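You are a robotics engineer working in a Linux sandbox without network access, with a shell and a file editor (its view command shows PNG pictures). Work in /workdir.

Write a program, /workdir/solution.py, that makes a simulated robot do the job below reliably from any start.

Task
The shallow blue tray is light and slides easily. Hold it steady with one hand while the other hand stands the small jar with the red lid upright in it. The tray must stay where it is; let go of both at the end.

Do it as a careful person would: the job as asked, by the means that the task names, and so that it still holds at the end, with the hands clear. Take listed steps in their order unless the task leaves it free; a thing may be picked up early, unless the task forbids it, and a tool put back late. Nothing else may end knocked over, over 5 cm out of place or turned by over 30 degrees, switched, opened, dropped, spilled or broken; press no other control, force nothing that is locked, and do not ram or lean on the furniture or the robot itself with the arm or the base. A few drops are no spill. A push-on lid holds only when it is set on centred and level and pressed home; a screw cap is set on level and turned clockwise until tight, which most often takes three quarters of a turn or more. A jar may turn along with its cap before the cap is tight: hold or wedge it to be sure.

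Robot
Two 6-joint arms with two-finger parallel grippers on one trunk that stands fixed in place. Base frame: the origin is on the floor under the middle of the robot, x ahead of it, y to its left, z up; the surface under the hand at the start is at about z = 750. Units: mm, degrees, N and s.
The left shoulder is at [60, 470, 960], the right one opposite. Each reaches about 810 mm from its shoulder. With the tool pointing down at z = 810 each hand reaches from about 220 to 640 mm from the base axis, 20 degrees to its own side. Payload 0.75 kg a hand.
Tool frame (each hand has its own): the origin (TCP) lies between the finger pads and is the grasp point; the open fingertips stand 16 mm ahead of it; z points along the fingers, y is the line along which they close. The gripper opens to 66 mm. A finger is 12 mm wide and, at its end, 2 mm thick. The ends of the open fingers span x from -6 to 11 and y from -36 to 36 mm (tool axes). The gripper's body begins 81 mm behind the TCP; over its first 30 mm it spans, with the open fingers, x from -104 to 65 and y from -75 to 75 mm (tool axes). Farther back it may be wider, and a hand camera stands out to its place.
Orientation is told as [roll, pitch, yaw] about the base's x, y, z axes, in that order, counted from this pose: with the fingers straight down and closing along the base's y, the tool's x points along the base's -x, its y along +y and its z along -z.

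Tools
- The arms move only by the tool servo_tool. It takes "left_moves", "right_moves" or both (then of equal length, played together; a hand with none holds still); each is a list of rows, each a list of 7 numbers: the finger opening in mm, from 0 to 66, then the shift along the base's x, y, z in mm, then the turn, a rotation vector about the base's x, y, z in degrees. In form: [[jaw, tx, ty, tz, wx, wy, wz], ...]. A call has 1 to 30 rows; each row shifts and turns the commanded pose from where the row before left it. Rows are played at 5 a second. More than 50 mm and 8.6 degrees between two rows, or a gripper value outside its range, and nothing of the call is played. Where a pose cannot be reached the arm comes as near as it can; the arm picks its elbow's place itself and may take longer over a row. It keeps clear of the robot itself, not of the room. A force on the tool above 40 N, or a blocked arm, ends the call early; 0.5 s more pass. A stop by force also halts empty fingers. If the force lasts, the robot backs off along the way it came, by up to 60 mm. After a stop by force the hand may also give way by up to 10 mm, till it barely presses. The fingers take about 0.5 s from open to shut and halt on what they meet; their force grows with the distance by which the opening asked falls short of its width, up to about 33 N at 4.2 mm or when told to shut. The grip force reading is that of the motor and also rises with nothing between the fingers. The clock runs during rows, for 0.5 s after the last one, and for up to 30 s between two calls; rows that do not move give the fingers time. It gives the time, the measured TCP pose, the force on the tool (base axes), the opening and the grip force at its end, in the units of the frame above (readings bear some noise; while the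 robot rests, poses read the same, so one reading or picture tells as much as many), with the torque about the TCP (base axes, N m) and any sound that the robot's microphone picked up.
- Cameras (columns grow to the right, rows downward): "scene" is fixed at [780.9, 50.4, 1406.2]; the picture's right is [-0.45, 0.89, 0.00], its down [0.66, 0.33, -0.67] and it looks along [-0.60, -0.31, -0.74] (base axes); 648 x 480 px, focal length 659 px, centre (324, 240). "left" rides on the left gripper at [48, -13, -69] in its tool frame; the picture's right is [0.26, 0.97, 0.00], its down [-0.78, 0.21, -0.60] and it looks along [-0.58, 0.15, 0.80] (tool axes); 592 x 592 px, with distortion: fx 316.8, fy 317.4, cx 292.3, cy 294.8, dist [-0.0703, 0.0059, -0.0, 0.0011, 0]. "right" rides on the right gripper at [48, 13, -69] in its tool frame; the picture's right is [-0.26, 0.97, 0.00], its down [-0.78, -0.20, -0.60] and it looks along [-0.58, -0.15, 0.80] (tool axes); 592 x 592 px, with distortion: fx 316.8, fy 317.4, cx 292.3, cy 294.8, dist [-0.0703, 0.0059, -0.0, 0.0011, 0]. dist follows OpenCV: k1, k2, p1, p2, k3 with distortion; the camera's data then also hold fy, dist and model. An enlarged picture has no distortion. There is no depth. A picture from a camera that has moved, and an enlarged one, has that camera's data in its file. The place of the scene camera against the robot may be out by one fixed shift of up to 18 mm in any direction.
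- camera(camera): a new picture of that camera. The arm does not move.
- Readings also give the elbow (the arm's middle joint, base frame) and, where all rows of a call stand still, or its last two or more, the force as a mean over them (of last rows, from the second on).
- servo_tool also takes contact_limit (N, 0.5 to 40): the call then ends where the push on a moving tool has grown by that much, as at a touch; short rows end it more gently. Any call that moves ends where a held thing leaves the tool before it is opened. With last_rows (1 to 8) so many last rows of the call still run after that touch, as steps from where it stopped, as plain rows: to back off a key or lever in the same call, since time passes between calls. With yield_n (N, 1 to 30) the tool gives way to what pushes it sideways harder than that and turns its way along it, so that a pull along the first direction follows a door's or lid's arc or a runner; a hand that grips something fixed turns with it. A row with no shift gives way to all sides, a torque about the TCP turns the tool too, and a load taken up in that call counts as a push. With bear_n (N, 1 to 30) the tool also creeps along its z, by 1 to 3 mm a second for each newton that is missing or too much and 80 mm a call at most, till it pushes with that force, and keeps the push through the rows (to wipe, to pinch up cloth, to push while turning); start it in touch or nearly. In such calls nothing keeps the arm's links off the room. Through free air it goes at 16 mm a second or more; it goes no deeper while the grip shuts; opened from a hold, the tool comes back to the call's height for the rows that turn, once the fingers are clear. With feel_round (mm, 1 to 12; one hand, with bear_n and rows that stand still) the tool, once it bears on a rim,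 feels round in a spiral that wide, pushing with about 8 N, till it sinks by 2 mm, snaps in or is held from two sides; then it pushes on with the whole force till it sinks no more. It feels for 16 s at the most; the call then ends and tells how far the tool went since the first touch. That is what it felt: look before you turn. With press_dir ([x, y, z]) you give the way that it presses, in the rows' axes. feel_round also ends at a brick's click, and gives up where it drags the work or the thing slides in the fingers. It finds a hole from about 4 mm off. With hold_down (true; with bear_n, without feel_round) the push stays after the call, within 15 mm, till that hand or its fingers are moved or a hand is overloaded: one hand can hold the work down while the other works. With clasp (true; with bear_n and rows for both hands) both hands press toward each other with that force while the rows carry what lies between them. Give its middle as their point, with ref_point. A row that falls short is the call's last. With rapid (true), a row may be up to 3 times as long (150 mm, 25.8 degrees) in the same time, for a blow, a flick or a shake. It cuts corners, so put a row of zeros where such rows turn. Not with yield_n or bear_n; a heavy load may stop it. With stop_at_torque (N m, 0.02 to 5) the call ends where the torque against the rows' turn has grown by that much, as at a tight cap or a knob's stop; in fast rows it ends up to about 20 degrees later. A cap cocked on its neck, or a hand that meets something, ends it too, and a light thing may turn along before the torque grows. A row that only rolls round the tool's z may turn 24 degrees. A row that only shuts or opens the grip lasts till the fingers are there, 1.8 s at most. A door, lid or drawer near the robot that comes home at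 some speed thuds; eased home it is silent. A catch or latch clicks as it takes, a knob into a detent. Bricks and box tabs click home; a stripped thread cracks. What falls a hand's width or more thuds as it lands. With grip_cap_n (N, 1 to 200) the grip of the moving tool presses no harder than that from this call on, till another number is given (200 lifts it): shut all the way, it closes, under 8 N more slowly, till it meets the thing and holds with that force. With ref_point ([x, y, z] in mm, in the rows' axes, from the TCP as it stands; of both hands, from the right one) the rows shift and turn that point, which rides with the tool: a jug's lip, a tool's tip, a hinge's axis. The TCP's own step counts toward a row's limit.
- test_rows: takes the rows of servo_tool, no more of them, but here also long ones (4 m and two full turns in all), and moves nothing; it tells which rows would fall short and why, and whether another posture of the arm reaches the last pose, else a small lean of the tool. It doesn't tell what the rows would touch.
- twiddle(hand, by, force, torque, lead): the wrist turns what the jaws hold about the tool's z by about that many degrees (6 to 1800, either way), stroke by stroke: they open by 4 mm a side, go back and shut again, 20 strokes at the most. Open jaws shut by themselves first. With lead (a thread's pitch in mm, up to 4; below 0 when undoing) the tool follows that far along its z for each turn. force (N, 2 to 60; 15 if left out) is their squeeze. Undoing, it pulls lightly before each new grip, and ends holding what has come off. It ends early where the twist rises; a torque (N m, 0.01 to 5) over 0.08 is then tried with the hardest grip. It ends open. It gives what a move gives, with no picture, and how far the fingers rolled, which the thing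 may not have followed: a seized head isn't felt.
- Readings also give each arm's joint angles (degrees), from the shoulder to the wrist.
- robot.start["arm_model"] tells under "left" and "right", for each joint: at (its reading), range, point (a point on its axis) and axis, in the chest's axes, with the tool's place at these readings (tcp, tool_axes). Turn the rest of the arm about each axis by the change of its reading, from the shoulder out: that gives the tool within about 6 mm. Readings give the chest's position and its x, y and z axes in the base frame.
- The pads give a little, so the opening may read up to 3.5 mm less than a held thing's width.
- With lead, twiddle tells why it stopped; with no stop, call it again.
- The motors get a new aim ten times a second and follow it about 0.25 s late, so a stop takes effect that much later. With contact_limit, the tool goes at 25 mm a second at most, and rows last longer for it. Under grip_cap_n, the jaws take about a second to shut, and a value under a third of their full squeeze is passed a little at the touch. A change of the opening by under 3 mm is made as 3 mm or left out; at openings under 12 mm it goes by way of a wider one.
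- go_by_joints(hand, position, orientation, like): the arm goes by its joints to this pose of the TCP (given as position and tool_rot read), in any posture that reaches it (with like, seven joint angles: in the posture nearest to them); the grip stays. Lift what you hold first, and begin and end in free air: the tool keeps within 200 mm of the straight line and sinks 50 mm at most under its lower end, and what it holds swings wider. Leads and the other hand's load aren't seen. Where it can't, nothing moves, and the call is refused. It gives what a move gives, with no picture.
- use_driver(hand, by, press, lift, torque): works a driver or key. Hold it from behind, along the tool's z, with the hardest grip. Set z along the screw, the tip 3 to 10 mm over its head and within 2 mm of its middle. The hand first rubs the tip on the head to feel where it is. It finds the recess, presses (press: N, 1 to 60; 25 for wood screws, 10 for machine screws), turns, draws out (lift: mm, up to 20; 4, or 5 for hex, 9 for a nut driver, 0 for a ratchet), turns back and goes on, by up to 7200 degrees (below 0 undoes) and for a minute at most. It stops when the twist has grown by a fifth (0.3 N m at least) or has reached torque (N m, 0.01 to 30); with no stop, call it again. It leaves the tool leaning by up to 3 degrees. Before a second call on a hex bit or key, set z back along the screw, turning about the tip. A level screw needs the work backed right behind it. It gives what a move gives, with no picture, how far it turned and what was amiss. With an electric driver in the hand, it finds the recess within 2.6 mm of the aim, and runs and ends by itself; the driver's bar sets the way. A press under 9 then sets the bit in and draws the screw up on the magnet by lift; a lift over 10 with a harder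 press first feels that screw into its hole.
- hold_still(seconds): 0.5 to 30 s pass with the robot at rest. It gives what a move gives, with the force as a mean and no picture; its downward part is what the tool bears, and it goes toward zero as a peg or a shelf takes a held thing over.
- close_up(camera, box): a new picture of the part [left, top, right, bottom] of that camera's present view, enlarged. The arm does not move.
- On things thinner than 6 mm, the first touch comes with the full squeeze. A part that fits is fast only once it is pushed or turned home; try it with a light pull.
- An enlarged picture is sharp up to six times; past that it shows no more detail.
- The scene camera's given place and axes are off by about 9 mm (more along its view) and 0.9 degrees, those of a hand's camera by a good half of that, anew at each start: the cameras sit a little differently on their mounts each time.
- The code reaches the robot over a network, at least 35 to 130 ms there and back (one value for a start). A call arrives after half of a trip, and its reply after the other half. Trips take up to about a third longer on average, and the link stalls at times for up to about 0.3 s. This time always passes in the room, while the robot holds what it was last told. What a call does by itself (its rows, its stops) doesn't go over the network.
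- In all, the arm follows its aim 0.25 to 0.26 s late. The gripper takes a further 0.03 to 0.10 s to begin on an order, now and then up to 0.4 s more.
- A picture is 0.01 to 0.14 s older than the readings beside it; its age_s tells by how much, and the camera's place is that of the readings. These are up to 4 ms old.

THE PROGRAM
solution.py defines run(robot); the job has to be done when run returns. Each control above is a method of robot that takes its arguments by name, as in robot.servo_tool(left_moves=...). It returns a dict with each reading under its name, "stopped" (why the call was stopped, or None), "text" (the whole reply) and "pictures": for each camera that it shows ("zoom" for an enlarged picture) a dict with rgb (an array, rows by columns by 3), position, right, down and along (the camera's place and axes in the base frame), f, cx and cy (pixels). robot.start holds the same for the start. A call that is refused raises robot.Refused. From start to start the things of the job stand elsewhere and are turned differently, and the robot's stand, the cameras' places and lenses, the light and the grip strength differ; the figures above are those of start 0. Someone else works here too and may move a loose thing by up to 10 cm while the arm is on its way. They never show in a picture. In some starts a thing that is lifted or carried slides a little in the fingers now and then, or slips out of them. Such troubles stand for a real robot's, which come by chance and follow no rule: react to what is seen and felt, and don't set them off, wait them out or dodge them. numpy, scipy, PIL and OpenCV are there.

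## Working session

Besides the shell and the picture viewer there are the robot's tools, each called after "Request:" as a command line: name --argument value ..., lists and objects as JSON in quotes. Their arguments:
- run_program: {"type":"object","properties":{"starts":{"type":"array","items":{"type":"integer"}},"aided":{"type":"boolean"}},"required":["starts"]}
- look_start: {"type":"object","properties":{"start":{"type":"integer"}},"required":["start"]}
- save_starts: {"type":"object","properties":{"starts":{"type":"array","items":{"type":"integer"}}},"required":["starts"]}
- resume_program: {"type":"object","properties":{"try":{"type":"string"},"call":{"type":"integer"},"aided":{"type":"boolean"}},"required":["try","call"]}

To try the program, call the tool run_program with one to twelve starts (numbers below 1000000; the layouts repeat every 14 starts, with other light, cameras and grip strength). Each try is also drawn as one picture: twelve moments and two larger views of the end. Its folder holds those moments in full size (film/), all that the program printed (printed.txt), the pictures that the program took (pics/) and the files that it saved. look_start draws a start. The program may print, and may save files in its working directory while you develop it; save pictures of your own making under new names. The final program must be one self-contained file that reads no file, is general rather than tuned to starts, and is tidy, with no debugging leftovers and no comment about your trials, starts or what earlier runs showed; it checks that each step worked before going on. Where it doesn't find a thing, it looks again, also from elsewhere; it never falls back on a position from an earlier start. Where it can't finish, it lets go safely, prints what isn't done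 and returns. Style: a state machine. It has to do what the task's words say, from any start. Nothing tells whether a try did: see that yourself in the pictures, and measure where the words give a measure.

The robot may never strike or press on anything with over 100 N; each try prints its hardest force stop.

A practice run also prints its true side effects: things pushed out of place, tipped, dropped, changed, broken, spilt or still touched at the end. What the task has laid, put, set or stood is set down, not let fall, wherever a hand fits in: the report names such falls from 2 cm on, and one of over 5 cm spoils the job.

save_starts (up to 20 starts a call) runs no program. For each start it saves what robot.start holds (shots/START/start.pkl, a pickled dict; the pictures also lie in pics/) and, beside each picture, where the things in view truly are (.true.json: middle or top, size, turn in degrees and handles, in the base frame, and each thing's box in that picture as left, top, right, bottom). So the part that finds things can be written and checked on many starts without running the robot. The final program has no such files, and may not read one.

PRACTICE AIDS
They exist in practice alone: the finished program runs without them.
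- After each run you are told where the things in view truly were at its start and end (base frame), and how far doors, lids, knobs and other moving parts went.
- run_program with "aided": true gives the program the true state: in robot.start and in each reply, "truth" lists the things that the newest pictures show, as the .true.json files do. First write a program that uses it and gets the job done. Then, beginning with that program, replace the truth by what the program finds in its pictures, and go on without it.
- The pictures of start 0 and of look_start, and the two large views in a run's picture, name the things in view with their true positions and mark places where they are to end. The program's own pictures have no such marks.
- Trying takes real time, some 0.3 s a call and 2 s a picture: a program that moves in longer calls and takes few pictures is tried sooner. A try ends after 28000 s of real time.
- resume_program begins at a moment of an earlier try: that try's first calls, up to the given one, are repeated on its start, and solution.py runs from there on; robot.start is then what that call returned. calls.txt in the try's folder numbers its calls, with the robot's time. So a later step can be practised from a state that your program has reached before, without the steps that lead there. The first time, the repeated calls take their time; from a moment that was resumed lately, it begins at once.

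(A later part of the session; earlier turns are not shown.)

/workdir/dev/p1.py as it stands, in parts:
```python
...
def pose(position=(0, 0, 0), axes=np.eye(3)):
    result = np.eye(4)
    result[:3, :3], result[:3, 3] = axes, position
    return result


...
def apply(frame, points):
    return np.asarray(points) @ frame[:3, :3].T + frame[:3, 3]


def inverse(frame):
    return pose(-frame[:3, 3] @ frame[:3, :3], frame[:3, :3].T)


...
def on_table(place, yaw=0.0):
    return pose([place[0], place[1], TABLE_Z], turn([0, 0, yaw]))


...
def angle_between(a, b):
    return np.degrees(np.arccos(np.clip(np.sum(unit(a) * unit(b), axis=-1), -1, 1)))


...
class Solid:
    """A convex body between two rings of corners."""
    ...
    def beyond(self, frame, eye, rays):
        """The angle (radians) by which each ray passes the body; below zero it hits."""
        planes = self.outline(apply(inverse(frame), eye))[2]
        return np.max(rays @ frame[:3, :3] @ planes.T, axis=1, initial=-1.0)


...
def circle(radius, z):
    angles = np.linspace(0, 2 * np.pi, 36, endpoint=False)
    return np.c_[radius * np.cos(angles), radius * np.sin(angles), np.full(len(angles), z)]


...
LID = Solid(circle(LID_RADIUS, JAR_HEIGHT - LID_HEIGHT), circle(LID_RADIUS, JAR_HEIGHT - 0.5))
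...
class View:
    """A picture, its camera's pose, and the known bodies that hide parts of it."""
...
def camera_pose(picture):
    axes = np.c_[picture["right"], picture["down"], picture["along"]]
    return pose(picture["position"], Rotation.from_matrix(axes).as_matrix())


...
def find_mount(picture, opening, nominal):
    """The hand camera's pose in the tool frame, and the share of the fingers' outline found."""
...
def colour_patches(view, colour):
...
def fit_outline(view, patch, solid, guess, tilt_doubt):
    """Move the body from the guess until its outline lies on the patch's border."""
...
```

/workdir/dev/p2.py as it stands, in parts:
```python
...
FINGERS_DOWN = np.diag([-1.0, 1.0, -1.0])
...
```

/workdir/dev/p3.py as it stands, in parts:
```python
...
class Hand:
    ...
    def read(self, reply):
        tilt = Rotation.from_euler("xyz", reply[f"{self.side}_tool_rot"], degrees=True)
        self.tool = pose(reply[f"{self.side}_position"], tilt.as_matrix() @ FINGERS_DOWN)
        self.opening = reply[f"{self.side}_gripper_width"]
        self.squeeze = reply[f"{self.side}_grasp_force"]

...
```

Request:
run_program --starts '[0,9]' --aided true

```text
start 0: the program ran to its end; ended at 21 s after 13 calls; force stops 0; side effects: none; picture: runs/004_start0/film.png
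truly, at the start (base frame, mm): blue motor tray middle [446.0, -45.0, 767.0], turned 77.0 degrees; M3 parts jar middle [480.0, -223.0, 777.0], turned -90.0 degrees; blue motor tray top [446.0, -45.0, 752.0], turned 77.0 degrees; blue jar lid middle [480.0, -343.0, 802.0], turned -90.0 degrees; M2 parts jar middle [480.0, -343.0, 777.0], turned -90.0 degrees; red jar lid middle [480.0, -223.0, 802.0], turned -90.0 degrees; yellow battery middle [645.0, -350.0, 768.0], turned -90.0 degrees; yellow battery black lead middle [643.0, -451.0, 758.0]; yellow battery red lead middle [651.0, -451.0, 762.0]; battery checker middle [665.0, -250.0, 766.0], turned 0.0 degrees; yellow battery plug middle [649.0, -526.0, 754.0], turned -180.0 degrees; charge lead plug middle [712.0, -286.0, 754.0], turned -180.0 degrees; blue battery middle [735.0, -350.0, 766.0], turned -90.0 degrees; blue battery black lead middle [733.0, -451.0, 758.0]; blue battery red lead middle [741.0, -451.0, 761.0]; charge lead middle [737.0, -231.0, 753.0]
truly, at the end (base frame, mm): blue motor tray middle [446.0, -45.0, 767.0], turned 77.0 degrees; M3 parts jar middle [480.0, -223.0, 777.0], turned -90.0 degrees; blue motor tray top [446.0, -45.0, 752.0], turned 77.0 degrees; red jar lid middle [480.0, -223.0, 802.0], turned -90.0 degrees; blue jar lid middle [480.0, -343.0, 802.0], turned -90.0 degrees; radio controller middle [728.0, -90.0, 774.0], turned -90.0 degrees; M2 parts jar middle [480.0, -343.0, 777.0], turned -90.0 degrees; radio roll gimbal middle [726.0, -136.0, 788.0], turned to 0.0 degrees (shut -25.0, open 25.0); radio pitch stick middle [726.0, -136.0, 814.0], turned to -0.0 degrees (shut -25.0, open 25.0); radio arm switch middle [759.0, -32.0, 803.0], turned to -20.0 degrees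 (shut -20.0, open 20.0); battery checker middle [665.0, -250.0, 766.0], turned 0.0 degrees; radio beeper switch middle [759.0, -148.0, 803.0], turned to -20.0 degrees (shut -20.0, open 20.0); yellow battery middle [645.0, -350.0, 768.0], turned -90.0 degrees; charge lead middle [737.0, -231.0, 753.0]; insulating tape middle [810.0, 50.0, 759.0], turned -90.0 degrees; charge lead plug middle [712.0, -286.0, 754.0], turned -180.0 degrees
truly, parts that move: radio pitch stick turns from -25 (shut) to 25 (open) degrees: -0 at the start, -0 to -0 on the way, -0 at the end; radio roll gimbal turns from -25 (shut) to 25 (open) degrees: 0 at the start, 0 to 0 on the way, 0 at the end; radio beeper switch turns from -20 (shut) to 20 (open) degrees: -20 at the start, -20 to -20 on the way, -20 at the end; radio arm switch turns from -20 (shut) to 20 (open) degrees: -20 at the start, -20 to -20 on the way, -20 at the end
the tray isn't in sight

start 9: the program ran to its end; ended at 37 s after 31 calls; force stops 0; side effects: standoff22 tipped; motor tray is still touched; picture: runs/004_start9/film.png
truly, at the start (base frame, mm): blue motor tray middle [454.0, 175.0, 767.0], turned -150.0 degrees; M3 parts jar middle [430.0, 8.0, 777.0], turned -90.0 degrees; blue motor tray top [454.0, 175.0, 752.0], turned -150.0 degrees; blue jar lid middle [430.0, -112.0, 802.0], turned -90.0 degrees; red jar lid middle [430.0, 8.0, 802.0], turned -90.0 degrees; M2 parts jar middle [430.0, -112.0, 777.0], turned -90.0 degrees; circuit board middle [625.0, 305.0, 756.0], turned -84.0 degrees; circuit board middle [625.0, 230.0, 756.0], turned -98.0 degrees; battery checker middle [615.0, -150.0, 766.0], turned 0.0 degrees; radio pitch stick middle [676.0, -36.0,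 814.0], turned to -0.0 degrees (shut -25.0, open 25.0); soldering iron middle [763.0, 420.0, 790.0], turned 0.0 degrees; radio throttle stick middle [664.0, 56.0, 811.0], turned to -25.0 degrees (shut -25.0, open 25.0); soldering iron cord middle [659.0, 556.0, 756.0]; radio power button middle [672.0, 10.0, 792.0], slid to -0.0 (shut 0.0, open 2.0); radio roll gimbal middle [676.0, -36.0, 788.0], turned to 0.0 degrees (shut -25.0, open 25.0); yellow battery middle [595.0, -250.0, 768.0], turned -90.0 degrees
truly, at the end (base frame, mm): blue motor tray middle [454.0, 175.0, 767.0], turned -150.0 degrees; M3 parts jar middle [406.0, 7.0, 777.0], turned -63.0 degrees; blue motor tray top [454.0, 175.0, 752.0], turned -150.0 degrees; red jar lid middle [406.0, 7.0, 802.0], turned -63.0 degrees; circuit board middle [625.0, 230.0, 756.0], turned -98.0 degrees; blue jar lid middle [430.0, -112.0, 802.0], turned -90.0 degrees; parts dish middle [635.0, 152.0, 762.0], turned -90.0 degrees; M2 parts jar middle [430.0, -112.0, 777.0], turned -90.0 degrees; circuit board middle [625.0, 305.0, 756.0], turned -84.0 degrees; radio throttle stick middle [664.0, 56.0, 811.0], turned to -25.0 degrees (shut -25.0, open 25.0); radio yaw gimbal middle [676.0, 56.0, 788.0], turned to 0.0 degrees (shut -25.0, open 25.0); radio arm switch middle [709.0, 68.0, 803.0], turned to -20.0 degrees (shut -20.0, open 20.0); radio controller middle [678.0, 10.0, 774.0], turned -90.0 degrees; radio power button middle [672.0, 10.0, 792.0], slid to -0.0 (shut 0.0, open 2.0); insulating tape middle [760.0, 150.0, 759.0], turned -90.0 degrees; solder wire tube middle [751.0, 308.0, 757.0], turned -20.0 degrees
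truly, parts that move: radio pitch stick turns from -25 (shut) to 25 (open) degrees: -0 at the start, -0 to -0 on the way, -0 at the end; radio throttle stick turns from -25 (shut) to 25 (open) degrees: -25 at the start, -25 to -25 on the way, -25 at the end; radio power button slides from 0 (shut) to 2 (open) mm: -0 at the start, -0 to -0 on the way, -0 at the end; radio roll gimbal turns from -25 (shut) to 25 (open) degrees: 0 at the start, 0 to 0 on the way, 0 at the end; radio yaw gimbal turns from -25 (shut) to 25 (open) degrees: 0 at the start, 0 to 0 on the way, 0 at the end; charger mode dial turns from -30 (shut) to 30 (open) degrees: 30 at the start, 30 to 30 on the way, 30 at the end; charger start button slides from 0 (shut) to 2 (open) mm: -0 at the start, -0 to -0 on the way, -0 at the end; charger stop button slides from 0 (shut) to 2 (open) mm: -0 at the start, -0 to -0 on the way, -0 at the end
the right hand was stopped: stopped in row 5 (right hand): the held thing left the tool; the commanded pose is now the measured one
```

```bash
cd /workdir; cat runs/004_start0/notes.txt; cat runs/004_start9/notes.txt; python3 -c "
import cv2,numpy as np
cv2.imwrite('dev/t.png',np.vstack([cv2.imread(f'runs/004_start{s}/fits.jpg') for s in (0,9)]))"
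```

```text
STATE PREPARE
      mv 1 t 3.00 l 12 66.00 [151.5 199.6  42.2  -0.9 -62.3  -0.3] -> [440.0, 228.0, 1075.2] [1.3, -61.1, -2.2] w 65.90 F [8.0, -12.8, 2.8]  
      true blue motor tray [446.0, -45.0, 767.0] 77.00 0
      true M3 parts jar [480.0, -223.0, 777.0] -90.00 0
mount left [-1.78  3.07  1.23] 1.00
      mv 3 t 6.60 r 12 66.00 [-32.2 128.5  89.4   0.3 -62.6   0. ] -> [444.9, -227.6, 1074.1] [-2.3, -61.5, 2.3] w 65.90 F [12.1, 12.0, 1.3]  
      true blue motor tray [446.0, -45.0, 767.0] 77.00 0
      true M3 parts jar [480.0, -223.0, 777.0] -90.00 0
mount right [-2.6  -1.88  4.48] 0.98
      true blue motor tray [446.0, -45.0, 767.0] 77.00 0
      true M3 parts jar [480.0, -223.0, 777.0] -90.00 0
survey [443.11 -46.88 750.  ] 79.09 [ 470.84 -229.01  750.  ] [array([ 472.21, -351.36,  750.  ])]
STATE REACH_TRAY
      mv 6 t 15.10 l 21 66.00 [ -33.8 -230.4 -204.4  -47.5   57.8   80.7] -> [403.0, 3.4, 878.6] [0.7, 17.6, 80.1] w 65.90 F [-10.8, 12.4, 1.1]  
      true blue motor tray [446.0, -45.0, 767.0] 77.00 0
      true M3 parts jar [480.0, -223.0, 777.0] -90.00 0
   see 7 tray [450.91 -38.91 745.38] d [ 7.53  7.29 -4.64] [ 2.27 -0.95  1.4 ] q 0.99 1.00 1.00 0.44
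STATE HOLD_TRAY
      mv 8 t 16.90 l 5 66.00 [  8.8  -1.2 -61.6  -0.1  -1.1   0.5] -> [412.3, 0.8, 821.5] [-0.8, 18.1, 80.1] w 65.90 F [-0.8, 0.0, 4.2]  
      mv 9 t 18.10 l 3 66.00 [ 0.1  0.4 -3.3  0.4  0.1  0.1] -> [412.9, 2.4, 816.4] [-0.6, 17.5, 80.5] w 65.90 F [-8.9, 10.5, 4.0]  
      true blue motor tray [446.0, -45.0, 767.0] 77.00 0
      true M3 parts jar [480.0, -223.0, 777.0] -90.00 0
   see 10 tray [448.44 -42.12 744.5 ] d [-2.52 -3.24 -0.88] [ 0.1  -0.14 -0.56] q 1.00 1.00 1.00 0.96
      mv 11 t 19.80 l 5 66.00 [ -2.2  -1.6 -39.8  -0.1   0.   -0.8] -> [412.8, 0.7, 778.0] [-0.8, 17.7, 80.1] w 65.90 F [3.8, -3.3, 5.6]  
      mv 12 t 21.00 l 3 66.00 [-1.5 -0.6 -1.2  0.2  0.1 -0.3] -> [410.3, 0.4, 774.4] [-0.5, 17.5, 79.9] w 65.90 F [3.7, -2.8, 4.5]  
      true blue motor tray [446.0, -45.0, 767.0] 77.00 0
      true M3 parts jar [480.0, -223.0, 777.0] -90.00 0
   see 13 tray None
STATE GIVE_UP
STATE PREPARE
      mv 1 t 3.00 l 12 66.00 [  -6.2 -149.6   32.7   -0.4  -62.6    0. ] -> [440.6, 227.1, 1075.0] [1.5, -61.6, -1.6] w 66.10 F [10.7, -8.6, 1.6]  
      true blue motor tray [454.0, 175.0, 767.0] -150.00 0
      true M3 parts jar [430.0, 8.0, 777.0] -90.00 0
mount left [11.33  0.29 -3.03] 1.00
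      mv 3 t 6.60 r 12 66.00 [  90.3 -173.6   48.1    0.7  -62.5    0.4] -> [441.2, -226.3, 1076.8] [-1.6, -61.1, 2.5] w 66.10 F [8.0, 11.1, 2.5]  
      true blue motor tray [454.0, 175.0, 767.0] -150.00 0
      true M3 parts jar [430.0, 8.0, 777.0] -90.00 0
mount right [ 3.75  2.32 -1.56] 0.95
      true blue motor tray [454.0, 175.0, 767.0] -150.00 0
      true M3 parts jar [430.0, 8.0, 777.0] -90.00 0
survey [445.27 181.51 750.  ] 30.84 [422.09  17.55 750.  ] [array([ 425.19, -103.59,  750.  ])]
STATE REACH_TRAY
      mv 6 t 11.90 l 17 66.00 [  66.5  -24.9 -203.4   33.3   60.   -58.4] -> [502.3, 205.0, 877.1] [-0.6, 9.2, -58.3] w 66.10 F [-20.5, 11.8, -3.2]  
      true blue motor tray [454.0, 175.0, 767.0] -150.00 0
      true M3 parts jar [430.0, 8.0, 777.0] -90.00 0
   see 7 tray [453.54 171.75 751.09] d [ 8.26 -9.38  1.08] [-1.27 -0.03 -0.76] q 0.99 1.00 1.00 0.44
STATE HOLD_TRAY
      mv 8 t 13.40 l 4 66.00 [ 13.8 -11.2 -54.3  -0.3  -0.2  -1.7] -> [514.0, 197.8, 822.4] [-1.0, 9.5, -59.8] w 66.10 F [-18.4, 12.3, 2.6]  
      mv 9 t 14.50 l 3 66.00 [ 1.6 -3.7  0.3 -0.3 -0.5 -0.2] -> [516.6, 195.2, 822.0] [-0.8, 9.0, -59.9] w 66.10 F [-17.0, 13.1, 2.3]  
      true blue motor tray [454.0, 175.0, 767.0] -150.00 0
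      true M3 parts jar [430.0, 8.0, 777.0] -90.00 0
   see 10 tray [453.62 172.85 750.83] d [ 0.11  1.22 -0.26] [-0.4   0.11  0.13] q 0.92 1.00 1.00 1.67
      mv 11 t 16.20 l 5 66.00 [ -0.6  -1.  -39.5  -0.4  -0.   -0. ] -> [518.5, 192.4, 785.3] [-0.6, 8.5, -60.2] w 66.10 F [-7.2, 5.1, 4.5]  
      mv 12 t 17.40 l 3 66.00 [-2.   1.1 -2.4 -0.1  0.3  0.2] -> [516.6, 193.7, 780.4] [-0.7, 8.6, -60.3] w 66.10 F [8.6, -5.4, 2.5]  
      true blue motor tray [454.0, 175.0, 767.0] -150.00 0
      true M3 parts jar [430.0, 8.0, 777.0] -90.00 0
   see 13 tray [453.65 173.92 749.96] d [-0.13  1.09 -0.88] [-0.07 -0.55  0.04] q 0.79 0.99 1.00 1.49
pinch miss 0.33 1.86 0.48
      mv 14 t 18.80 l 2 0.00 [0. 0. 0. 0. 0. 0.] -> [516.5, 193.7, 780.2] [-0.6, 8.6, -60.0] w 1.10 F [-5.1, 4.3, 2.0]  
      true blue motor tray [454.0, 175.0, 767.0] -150.00 0
      true M3 parts jar [430.0, 8.0, 777.0] -90.00 0
   see 15 tray [452.92 173.72 750.46] d [-0.57 -0.14  0.51] [-0.2   0.56  0.01] q 0.81 0.99 1.00 1.14
held 1.10 32.90
STATE REACH_JAR
      mv 16 t 22.00 r 12 66.00 [ -20.2  243.7 -185.     0.8    6.1   -3.2] -> [419.7, 7.0, 897.1] [0.7, -56.1, -2.8] w 66.10 F [-5.7, -17.5, 1.7]  
      mv 17 t 23.10 r 3 66.00 [ 1.3  8.5 -3.9 -0.3  0.9  0.1] -> [421.2, 16.3, 893.5] [0.6, -55.4, -2.9] w 66.10 F [-6.3, -19.3, 2.4]  
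      true blue motor tray [454.0, 175.0, 767.0] -150.00 0
      true M3 parts jar [430.0, 8.0, 777.0] -90.00 0
   see 18 jar [426.4    6.35 747.07] d [  4.06 -10.87  -2.93] [-0.36 -0.29 -2.23] q 1.00 1.00 1.00 0.93
STATE GRASP_JAR
      mv 19 t 24.60 r 4 66.00 [  4.1 -10.  -54.5  -0.4   0.4   0.3] -> [422.3, 9.7, 843.4] [0.7, -55.2, -2.6] w 66.10 F [0.8, 4.1, 4.9]  
      mv 20 t 25.80 r 3 66.00 [ 2.5 -2.4 -3.3 -0.3  0.2 -0.1] -> [424.7, 7.0, 839.0] [-0.1, -54.8, -2.1] w 66.10 F [-0.8, -0.8, 4.0]  
      true blue motor tray [454.0, 175.0, 767.0] -150.00 0
      true M3 parts jar [430.0, 8.0, 777.0] -90.00 0
   see 21 jar [426.98   5.91 747.15] d [ 1.36 -0.77  0.08] [0.03 0.57 4.53] q 1.00 1.00 1.00 0.34
      mv 22 t 27.60 r 6 66.00 [  1.7  -1.2 -49.9   0.   -0.2   0.1] -> [426.4, 2.7, 785.5] [-1.7, -54.8, -0.4] w 66.10 F [-7.6, -14.6, 6.9]  
      mv 23 t 28.80 r 3 66.00 [ 0.3  2.6  3.1  0.8 -0.2 -0.3] -> [427.2, 5.0, 787.7] [-0.1, -54.9, -2.0] w 66.10 F [-6.5, -15.6, 6.3]  
      true blue motor tray [454.0, 175.0, 767.0] -150.00 0
      true M3 parts jar [430.0, 8.0, 777.0] -90.00 0
   see 24 jar [435.08   4.27 750.45] d [ 2.24 -0.36  3.  ] [-1.33 -5.89 -1.47] q 0.73 0.98 1.00 0.61
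grip miss [1.21 0.41 4.39]
      mv 25 t 30.10 r 3 66.00 [ 1.   0.3  3.5  0.  -0.1  0. ] -> [427.4, 5.5, 788.2] [-0.1, -55.0, -1.9] w 66.10 F [-5.3, -14.2, 2.7]  
      mv 26 t 31.20 r 3 66.00 [ 1.3  0.1  3.3  0.  -0.  -0.1] -> [427.5, 5.7, 788.4] [-0.7, -54.9, -1.3] w 66.10 F [-3.0, -9.7, 1.4]  
      mv 27 t 32.40 r 3 66.00 [ 1.2 -0.1  3.1  0.3 -0.1 -0.2] -> [428.9, 5.2, 789.4] [-0.7, -55.0, -1.6] w 66.10 F [-3.6, -10.7, 0.4]  
      mv 28 t 33.60 r 3 66.00 [ 0.1  0.3  2.3  0.3 -0.   0. ] -> [428.7, 5.5, 789.2] [0.0, -54.9, -2.3] w 66.10 F [2.3, 6.1, -3.1]  
      true blue motor tray [454.0, 175.0, 767.0] -150.00 0
      true M3 parts jar [430.0, 8.0, 777.0] -90.00 0
   see 29 jar [434.21   4.5  750.27] d [ 0.25 -0.11 -0.06] [-0.87 -4.67 -3.91] q 0.76 0.96 1.00 0.63
grip miss [0.02 0.02 2.43]
      mv 30 t 35.40 r 2 0.00 [0. 0. 0. 0. 0. 0.] -> [428.8, 5.5, 789.5] [0.0, -54.9, -2.3] w 44.00 F [-0.2, -0.5, -1.1]  
gripped 44.00 33.10
STATE CARRY_JAR
      mv 31 t 37.40 r 5 0.00 [ 0.  0. 45.  0.  0.  0.] -> [429.4, 5.0, 826.9] [-1.1, -54.5, -1.3] w 0.00 F [-3.9, -8.5, 0.6] stopped in row 5 (right hand): the held thing left the tool; the commanded pose is now the measured one 
STATE GIVE_UP
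```

View /workdir/dev/t.png

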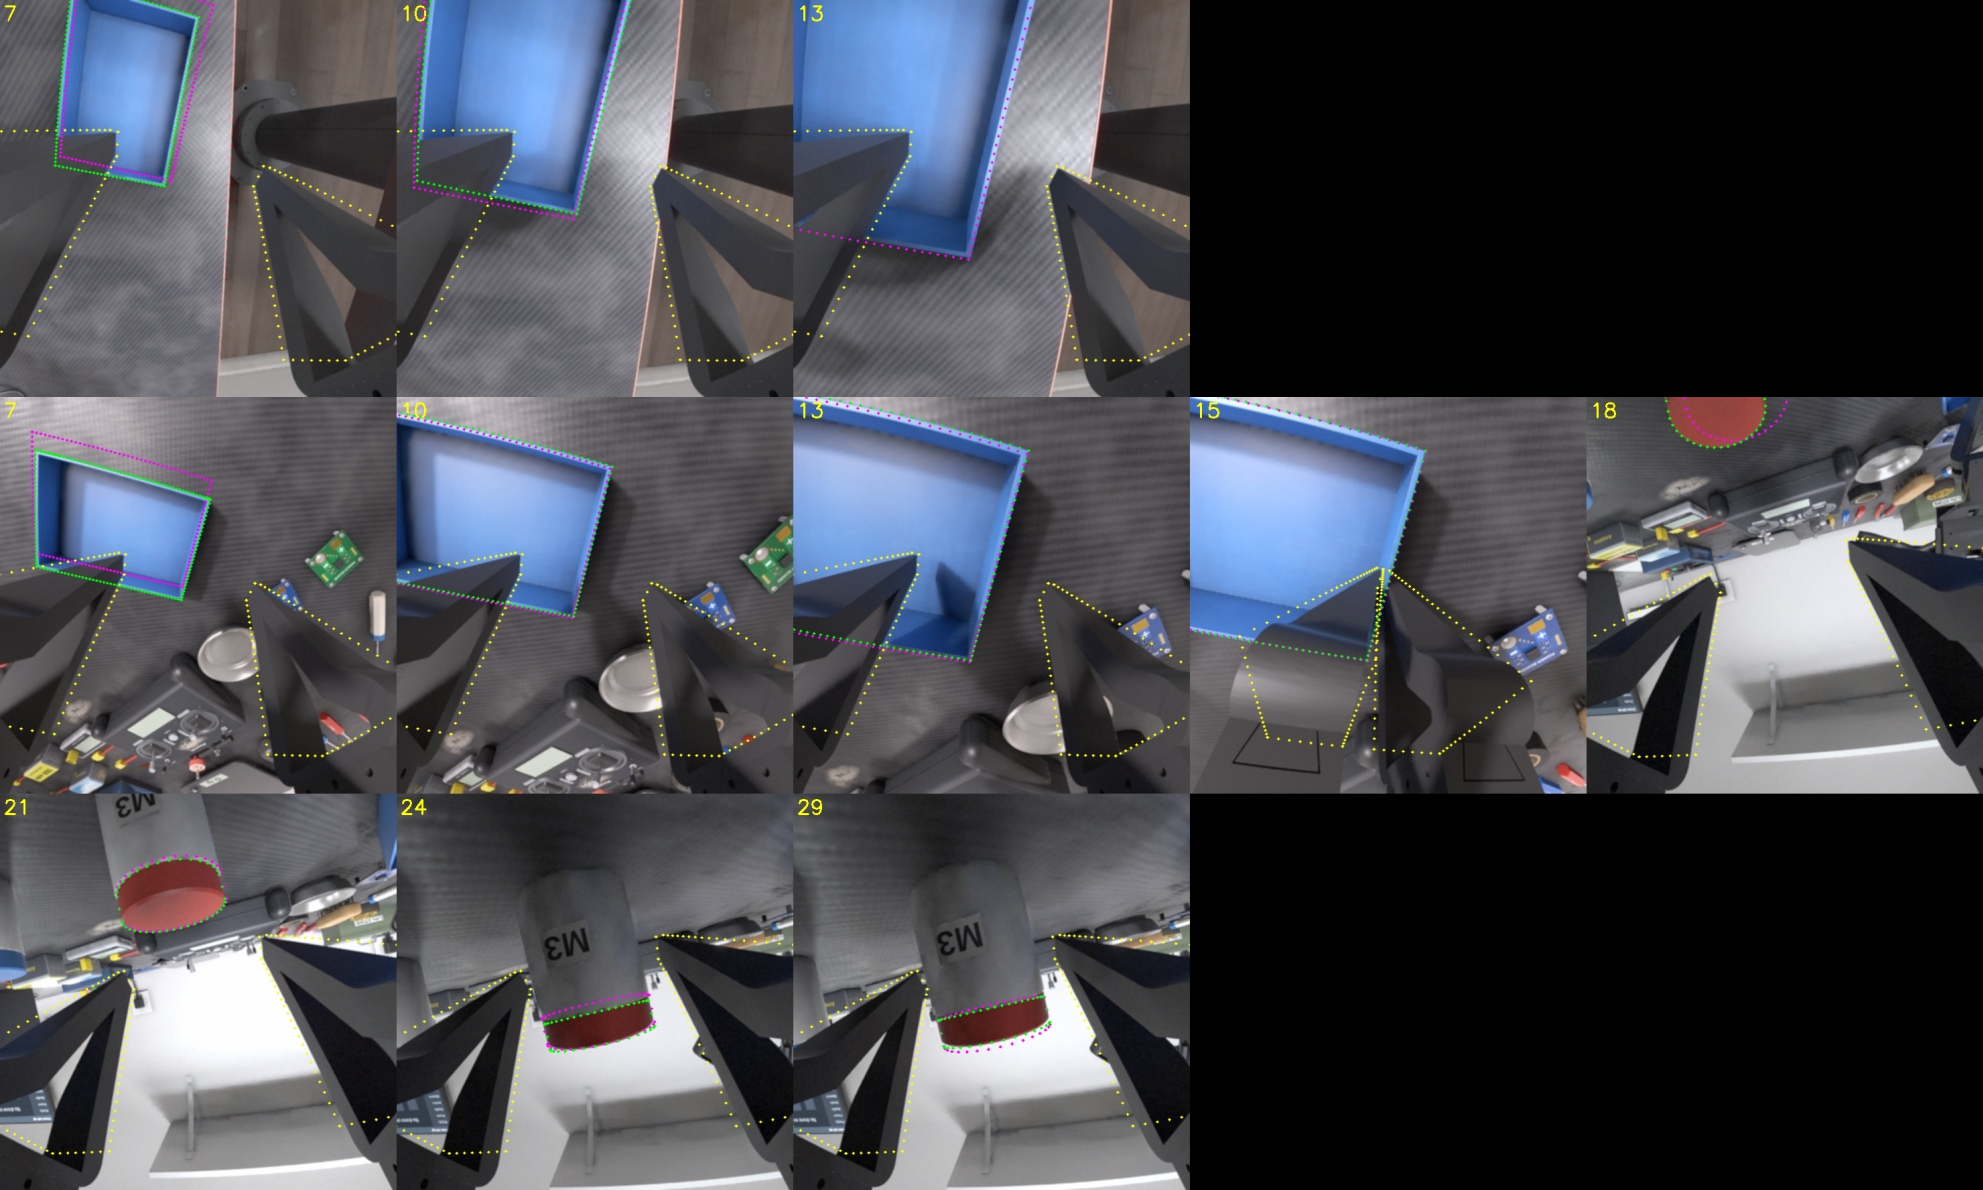

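```bash
cd /workdir; python3 -c "
import pickle
st,log=pickle.load(open('runs/004_start9/log.pkl','rb'))
print(log[30][2]['text'])
names={}
for n,k,r in log:
    for t in r.get('truth') or []: names[t['name']]=t
print(list(names))
for i in (28,29,30): print([t for t in log[i][2].get('truth',[]) if 'M3' in t['name'] or 'stand' in t['name'] or 'red jar' in t['name']])
print(log[30][1])
"; grep -l -i standoff shots/*/pics/*.json | head; cat runs/004_start9/calls.txt | tail -4
```

```text
time: 37.4
left_position: [516.5, 193.4, 780.2]
left_tool_rot: [-0.6, 8.6, -60.0]
left_wrist_force: [-8.5, 5.6, -0.5]
left_torque: [-0.12, -0.28, -0.01]
left_gripper_width: 1.1
left_grasp_force: 32.7
left_joint angles: [32.5, 55.1, 0.0, 55.3, -3.5, 77.5, -26.5]
left_elbow: [296.0, 318.8, 1083.0]
right_position: [429.4, 5.0, 826.9]
right_tool_rot: [-1.1, -54.5, -1.3]
right_wrist_force: [-3.9, -8.5, 0.6]
right_torque: [0.06, -0.03, 0.19]
right_gripper_width: 0.0
right_grasp_force: 25.7
right_joint angles: [66.8, 51.1, 0.0, 71.0, -65.9, 56.7, 107.3]
right_elbow: [167.1, -221.1, 1102.1]
right joints allow a turn about the tool's z of: [60.0, -280.0]
chest position: [-0.1, -0.1, 960.1]
chest axes: [[1.0, 0.0, 0.0], [0.0, 1.0, 0.0], [0.0, 0.0, 1.0]]
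stopped in row 5 (right hand): the held thing left the tool; the commanded pose is now the measured one
['blue motor tray', 'M3 parts jar', 'blue jar lid', 'red jar lid', 'M2 parts jar', 'circuit board', 'parts dish', 'radio throttle stick', 'battery checker', 'radio pitch stick', 'radio power button', 'radio roll gimbal', 'yellow battery', 'radio yaw gimbal', 'charge lead plug', 'blue battery', 'blue battery black lead', 'blue battery red lead', 'charger mode dial', 'charger start button', 'radio controller', 'charger stop button', 'solder wire tube', 'insulating tape', 'nail brush', 'soldering iron', 'iron stand', 'broken propeller piece', 'radio arm switch', 'stray lock nut', 'spare 2306 motor']
[{'name': 'M3 parts jar', 'centre': [430.0, 8.0, 777.0], 'size': [46.0, 46.0, 54.0], 'yaw': -90.0, 'tilt': 0, 'foot_top_z': [750.0, 804.0]}, {'name': 'red jar lid', 'centre': [430.0, 8.0, 802.0], 'size': [45.0, 45.0, 11.0], 'yaw': -90.0, 'tilt': 0, 'foot_top_z': [797.0, 808.0]}]
[{'name': 'M3 parts jar', 'centre': [430.0, 8.0, 777.0], 'size': [46.0, 46.0, 54.0], 'yaw': -90.0, 'tilt': 0, 'foot_top_z': [750.0, 804.0]}, {'name': 'red jar lid', 'centre': [430.0, 8.0, 803.0], 'size': [45.0, 45.0, 11.0], 'yaw': -90.0, 'tilt': 0, 'foot_top_z': [797.0, 808.0]}]
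[{'name': 'M3 parts jar', 'centre': [406.0, 7.0, 777.0], 'size': [46.0, 46.0, 54.0], 'yaw': -63.0, 'tilt': 0, 'foot_top_z': [750.0, 804.0]}, {'name': 'red jar lid', 'centre': [406.0, 7.0, 802.0], 'size': [45.0, 45.0, 11.0], 'yaw': -63.0, 'tilt': 0, 'foot_top_z': [797.0, 808.0]}]
{'right_moves': [[0, 0.0, 1.7763568394002505e-15, 9.0, 0.0, 0.0, 0.0], [0, 0.0, -1.7763568394002505e-15, 13.5, 0.0, 0.0, 0.0], [0, 0.0, 0.0, 13.5, 0.0, 0.0, 0.0], [0, 0.0, 0.0, 9.0, 0.0, 0.0, 0.0], [0, 0.0, 0.0, 0.0, 0.0, 0.0, 0.0]]}
28 33.6 s servo_tool
29 33.7 s camera
30 35.4 s servo_tool
31 37.4 s servo_tool
```

View /workdir/runs/004_start9/film.png

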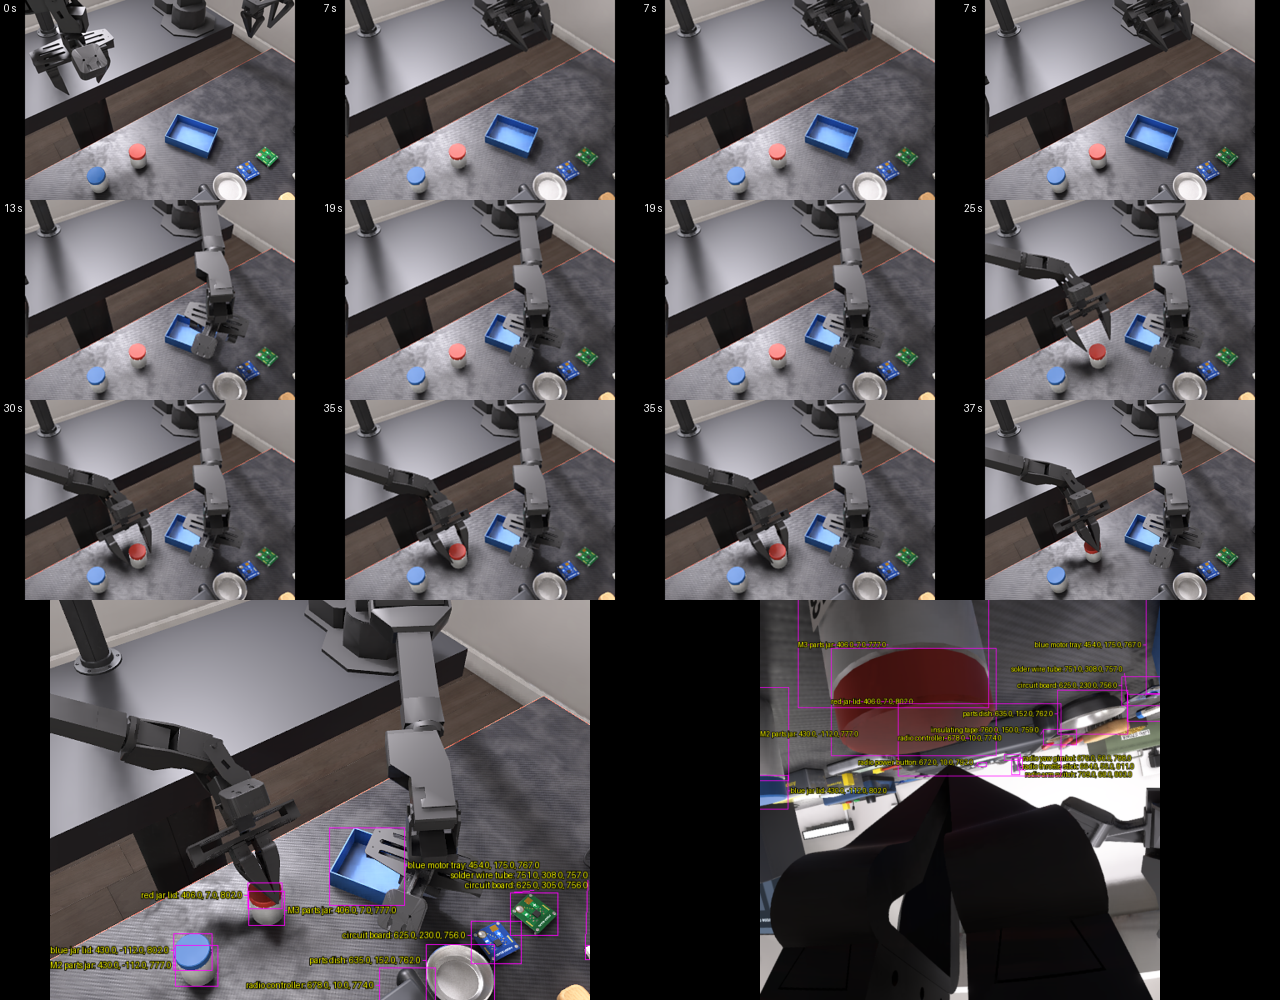

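```bash
cd /workdir; cat > solution.py <<'E'
import numpy as np
def run(robot):
    def mv(tag,rows,**k):
        r=robot.servo_tool(right_moves=rows,**k)
        c=robot.camera(camera='right')
        print(tag,r['time'],r['right_position'],r['right_tool_rot'],r['right_gripper_width'],r['right_grasp_force'],r['stopped'],[(t['centre'],t['yaw'],t['tilt']) for t in c['truth'] if t['name'] in('M3 parts jar','red jar lid')], r['text'].split('chest axes')[1][55:])
    mv('near',[[52,0,0,0,0,0,0]]*2)
    mv('shut',[[0,0,0,0,0,0,0]]*2)
    mv('wait',[[0,0,0,0,0,0,0]]*5)
    for i in range(10): mv('up',[[0,0,0,3,0,0,0]]*2)
    for i in range(3): mv('wait',[[0,0,0,0,0,0,0]]*15)
E
```

```text
(no output)
```

Request:
resume_program --try "004_start9" --call 29 --aided true

```text
start 9: the program ran to its end; ended at 59 s after 32 calls; force stops 0; side effects: motor tray is still touched; screw jar2 is still touched; screw jar2/cap is still touched; picture: runs/005_start9/film.png
truly, at the start (base frame, mm): blue motor tray middle [454.0, 175.0, 767.0], turned -150.0 degrees; M3 parts jar middle [430.0, 8.0, 777.0], turned -90.0 degrees; blue motor tray top [454.0, 175.0, 752.0], turned -150.0 degrees; blue jar lid middle [430.0, -112.0, 802.0], turned -90.0 degrees; red jar lid middle [430.0, 8.0, 802.0], turned -90.0 degrees; M2 parts jar middle [430.0, -112.0, 777.0], turned -90.0 degrees; circuit board middle [625.0, 305.0, 756.0], turned -84.0 degrees; circuit board middle [625.0, 230.0, 756.0], turned -98.0 degrees; battery checker middle [615.0, -150.0, 766.0], turned 0.0 degrees; radio pitch stick middle [676.0, -36.0, 814.0], turned to -0.0 degrees (shut -25.0, open 25.0); soldering iron middle [763.0, 420.0, 790.0], turned 0.0 degrees; radio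 throttle stick middle [664.0, 56.0, 811.0], turned to -25.0 degrees (shut -25.0, open 25.0); soldering iron cord middle [659.0, 556.0, 756.0]; radio power button middle [672.0, 10.0, 792.0], slid to -0.0 (shut 0.0, open 2.0); radio roll gimbal middle [676.0, -36.0, 788.0], turned to 0.0 degrees (shut -25.0, open 25.0); yellow battery middle [595.0, -250.0, 768.0], turned -90.0 degrees
truly, at the end (base frame, mm): blue motor tray middle [454.0, 174.0, 767.0], turned -150.0 degrees; M3 parts jar middle [428.0, 8.0, 816.0], turned -83.0 degrees; blue motor tray top [454.0, 174.0, 752.0], turned -150.0 degrees; red jar lid middle [428.0, 8.0, 841.0], turned -83.0 degrees; circuit board middle [625.0, 230.0, 756.0], turned -98.0 degrees; blue jar lid middle [430.0, -112.0, 802.0], turned -90.0 degrees; parts dish middle [635.0, 152.0, 762.0], turned -90.0 degrees; M2 parts jar middle [430.0, -112.0, 777.0], turned -90.0 degrees; circuit board middle [625.0, 305.0, 756.0], turned -84.0 degrees; radio throttle stick middle [664.0, 56.0, 811.0], turned to -25.0 degrees (shut -25.0, open 25.0); radio yaw gimbal middle [676.0, 56.0, 788.0], turned to 0.0 degrees (shut -25.0, open 25.0); radio arm switch middle [709.0, 68.0, 803.0], turned to -20.0 degrees (shut -20.0, open 20.0); radio controller middle [678.0, 10.0, 774.0], turned -90.0 degrees; insulating tape middle [760.0, 150.0, 759.0], turned -90.0 degrees; solder wire tube middle [751.0, 308.0, 757.0], turned -20.0 degrees; battery checker middle [615.0, -150.0, 766.0], turned 0.0 degrees
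truly, parts that move: radio pitch stick turns from -25 (shut) to 25 (open) degrees: -0 at the start, -0 to -0 on the way, -0 at the end; radio throttle stick turns from -25 (shut) to 25 (open) degrees: -25 at the start, -25 to -25 on the way, -25 at the end; radio power button slides from 0 (shut) to 2 (open) mm: -0 at the start, -0 to -0 on the way, -0 at the end; radio roll gimbal turns from -25 (shut) to 25 (open) degrees: 0 at the start, 0 to 0 on the way, 0 at the end; radio yaw gimbal turns from -25 (shut) to 25 (open) degrees: 0 at the start, 0 to 0 on the way, 0 at the end; radio arm switch turns from -20 (shut) to 20 (open) degrees: -20 at the start, -20 to -20 on the way, -20 at the end
near 34.9 [428.7, 5.5, 789.5] [0.0, -54.9, -2.3] 52.1 0.0 None [([430.0, 8.0, 777.0], -90.0, 0), ([430.0, 8.0, 802.0], -90.0, 0)] 1.0]]
shut 36.1 [428.7, 5.4, 789.6] [0.0, -54.9, -2.3] 44.0 33.2 None [([430.0, 8.0, 777.0], -90.0, 0), ([430.0, 8.0, 803.0], -90.0, 0)] 1.0]]
wait 37.7 [428.7, 5.3, 789.6] [-0.1, -54.9, -2.3] 44.0 33.3 None [([430.0, 8.0, 777.0], -90.0, 0), ([430.0, 8.0, 803.0], -90.0, 0)] 1.0]]
up 38.7 [428.8, 4.7, 789.6] [-0.9, -54.8, -1.5] 44.0 33.0 None [([430.0, 7.0, 777.0], -90.0, 1), ([430.0, 7.0, 803.0], -90.0, 1)] 1.0]]
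up 39.7 [428.2, 3.7, 790.1] [-1.5, -54.6, -1.1] 44.0 33.2 None [([429.0, 6.0, 777.0], -90.0, 1), ([430.0, 6.0, 803.0], -90.0, 1)] 1.0]]
up 40.7 [428.4, 4.2, 796.2] [-1.5, -54.6, -1.1] 44.0 32.5 None [([430.0, 7.0, 784.0], -90.0, 1), ([430.0, 7.0, 809.0], -90.0, 1)] 1.0]]
up 42.3 [428.8, 5.3, 805.0] [-1.3, -54.7, -1.1] 43.4 32.7 None [([429.0, 8.0, 779.0], -87.0, 0), ([429.0, 8.0, 804.0], -87.0, 0)] 1.0]]
up 43.3 [429.0, 5.0, 810.2] [-1.0, -54.8, -1.4] 43.4 33.3 None [([429.0, 8.0, 784.0], -87.0, 0), ([429.0, 8.0, 810.0], -87.0, 0)] 1.0]]
up 44.3 [428.9, 5.5, 816.2] [-1.2, -54.8, -1.3] 43.4 32.3 None [([429.0, 8.0, 790.0], -87.0, 0), ([429.0, 8.0, 816.0], -87.0, 0)] 1.0]]
up 45.3 [429.0, 5.8, 820.6] [-1.3, -54.7, -1.1] 43.4 33.0 None [([429.0, 8.0, 795.0], -87.0, 0), ([429.0, 8.0, 820.0], -87.0, 0)] 1.0]]
up 46.3 [429.2, 5.6, 826.7] [-1.3, -54.7, -1.2] 43.4 32.9 None [([429.0, 8.0, 801.0], -87.0, 0), ([429.0, 8.0, 827.0], -87.0, 0)] 1.0]]
up 47.3 [429.3, 5.7, 834.6] [-1.0, -54.8, -1.3] 42.8 30.8 None [([428.0, 9.0, 809.0], -83.0, 1), ([428.0, 9.0, 835.0], -83.0, 1)] 1.0]]
up 48.3 [428.9, 5.4, 838.2] [-1.7, -54.7, -0.7] 42.8 30.5 None [([428.0, 8.0, 813.0], -83.0, 0), ([428.0, 8.0, 838.0], -83.0, 0)] 1.0]]
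wait 51.9 [429.4, 5.2, 839.5] [-1.5, -54.7, -0.9] 42.8 30.9 None [([428.0, 8.0, 814.0], -83.0, 1), ([428.0, 8.0, 839.0], -83.0, 1)] 1.0]]
wait 55.5 [429.7, 5.5, 840.6] [-1.3, -54.7, -1.1] 42.8 30.7 None [([428.0, 8.0, 815.0], -83.0, 1), ([428.0, 8.0, 841.0], -83.0, 1)] 1.0]]
wait 59.2 [429.9, 5.2, 841.5] [-1.2, -54.8, -1.2] 42.8 30.8 None [([428.0, 8.0, 816.0], -83.0, 1), ([428.0, 8.0, 841.0], -83.0, 1)] 1.0]]
```

```bash
cd /workdir; ls runs/005_start9/pics | head -40 | tr '\n' ' '; python3 -c "
import cv2,numpy as np,glob
f=sorted(glob.glob('runs/005_start9/pics/*right.png'))
g=sorted(glob.glob('runs/004_start9/pics/*right.png'))
ims=[cv2.imread(g[-3])[0:330,100:400]]+[cv2.imread(f[i])[80:410,130:430] for i in (-15,-9,-1)]
i=np.hstack(ims); i=(255*(i/255)**.6).astype(np.uint8)
cv2.imwrite('dev/t.png',cv2.resize(i,None,fx=1.6,fy=1.6,interpolation=cv2.INTER_CUBIC))"
```

```text
035_right.json 035_right.png 038_right.json 038_right.png 040_right.json 040_right.png 042_right.json 042_right.png 044_right.json 044_right.png 046_right.json 046_right.png 049_right.json 049_right.png 051_right.json 051_right.png 053_right.json 053_right.png 055_right.json 055_right.png 057_right.json 057_right.png 060_right.json 060_right.png 062_right.json 062_right.png 064_right.json 064_right.png 067_right.json 067_right.png 069_right.json 069_right.png 072_right.json 072_right.png 
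```

View /workdir/dev/t.png

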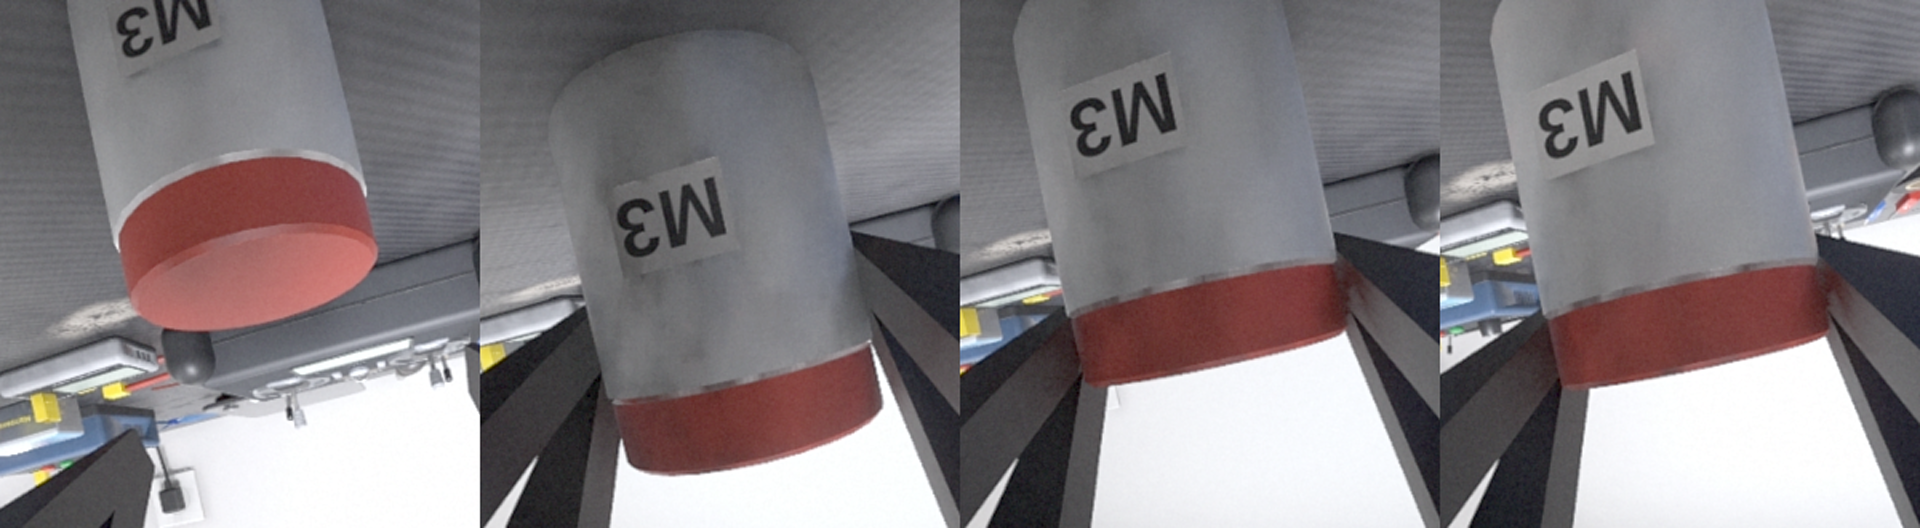

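```bash
cd /workdir; cat > dev/t4.py <<'E'
import pickle,json,glob
exec(open('dev/p1.py').read());exec(open('dev/p2.py').read())
np.set_printoptions(precision=1,suppress=True,linewidth=200)
st,log=pickle.load(open('runs/004_start9/log.pkl','rb'))
tool=pose(st['right_position'],Rotation.from_euler('xyz',st['right_tool_rot'],degrees=True).as_matrix()@FINGERS_DOWN)
nom=inverse(tool)@camera_pose(st['pictures']['right'])
m,_=find_mount(log[3][2]['pictures']['right'],66,nom)
V=[]
for i in (18,21,24,29):
    p=log[i-1][2]['pictures']['right'];t=camera_pose(p)@inverse(nom);v=View(p,t@m);v.pivot=t[:3,3];v.tilt_doubt=3
    g=on_table([427,6]);g[2,3]=748
    pa=min(colour_patches(v,'red'),key=lambda pa:angle_between(pa.inside.mean(0),apply(g,LID.middle)-v.eye))
    V.append((v,pa,g))
for r0,r1,lo,hi in [(22.4,22.4,47,57.5),(22.4,22.4,47,58),(22.4,22.4,46.5,58),(22.4,22.4,46,58),(22.5,22.1,46.5,58),(22.5,22.1,46,58),(22.3,22.0,46.5,58),(22.4,22.4,45.5,58)]:
    S=Solid(circle(r0,lo),circle(r1,hi));o=f'{r0} {r1} {lo} {hi}'
    for v,pa,g in V:
        s=fit_outline(v,pa,S,g,3)
        d=S.beyond(s.frame,v.eye,pa.border)*v.focal
        o+=' | %s %s %.2f'%(apply(s.frame,[0,0,52]),np.degrees(s.frame[:2,2]),np.mean(abs(d)))
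    print(o)
E
python3 dev/t4.py
```

```text
22.4 22.4 47 57.5 | [426.3   6.6 799. ] [-0.2  0.3] 0.14 | [427.6   5.9 799.1] [ 0.6 -0. ] 0.25 | [429.9   5.5 802.1] [-5.8  1.3] 1.31 | [430.1   5.4 802. ] [-4.6  1. ] 1.08
22.4 22.4 47 58 | [426.3   6.6 798.5] [-0.2  0.3] 0.14 | [427.7   5.8 798.8] [ 1.4 -0.2] 0.29 | [430.3   5.5 798.8] [ 2.4 -0.3] 6.49 | [430.4   5.3 799.4] [ 1.7 -0.2] 5.08
22.4 22.4 46.5 58 | [426.3   6.6 798.5] [-0.2  0.3] 0.14 | [427.9   5.8 799. ] [ 2.1 -0.4] 0.36 | [430.4   5.5 798.8] [ 2.4 -0.3] 6.97 | [432.8   5.4 801.3] [-2.1  0.7] 2.77
22.4 22.4 46 58 | [426.3   6.6 798.5] [-0.2  0.3] 0.14 | [428.    5.8 799.2] [ 2.7 -0.6] 0.44 | [433.8   5.6 801.5] [-2.7  0.8] 3.77 | [430.4   5.4 799.4] [ 1.7 -0.1] 6.20
22.5 22.1 46.5 58 | [425.1   7.  799.6] [-0.1  0.3] 0.16 | [428.    5.8 799. ] [ 2.  -0.3] 0.39 | [432.6   5.8 800.4] [-0.1  1.1] 4.87 | [432.1   5.5 801.4] [-2.5  0.8] 2.53
22.5 22.1 46 58 | [425.1   7.  799.6] [-0.2  0.3] 0.16 | [428.4   5.7 799.1] [ 2.5 -0.5] 0.48 | [433.3   5.7 801.8] [-3.9  0.9] 3.01 | [433.2   5.6 801.1] [-0.8  1.1] 4.06
22.3 22.0 46.5 58 | [424.6   7.1 800. ] [-0.2  0.3] 0.16 | [427.3   5.9 799.3] [ 2.1 -0.4] 0.39 | [430.2   5.7 799.2] [1.5 0.3] 6.35 | [431.9   5.6 801.3] [-2.4  0.8] 2.69
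22.4 22.4 45.5 58 | [426.3   6.6 798.5] [-0.2  0.3] 0.14 | [428.4   5.7 799.3] [ 3.3 -0.8] 0.53 | [435.2   5.7 802.3] [-3.8  1. ] 3.59 | [432.5   5.5 800.2] [1.  0.6] 5.83
```

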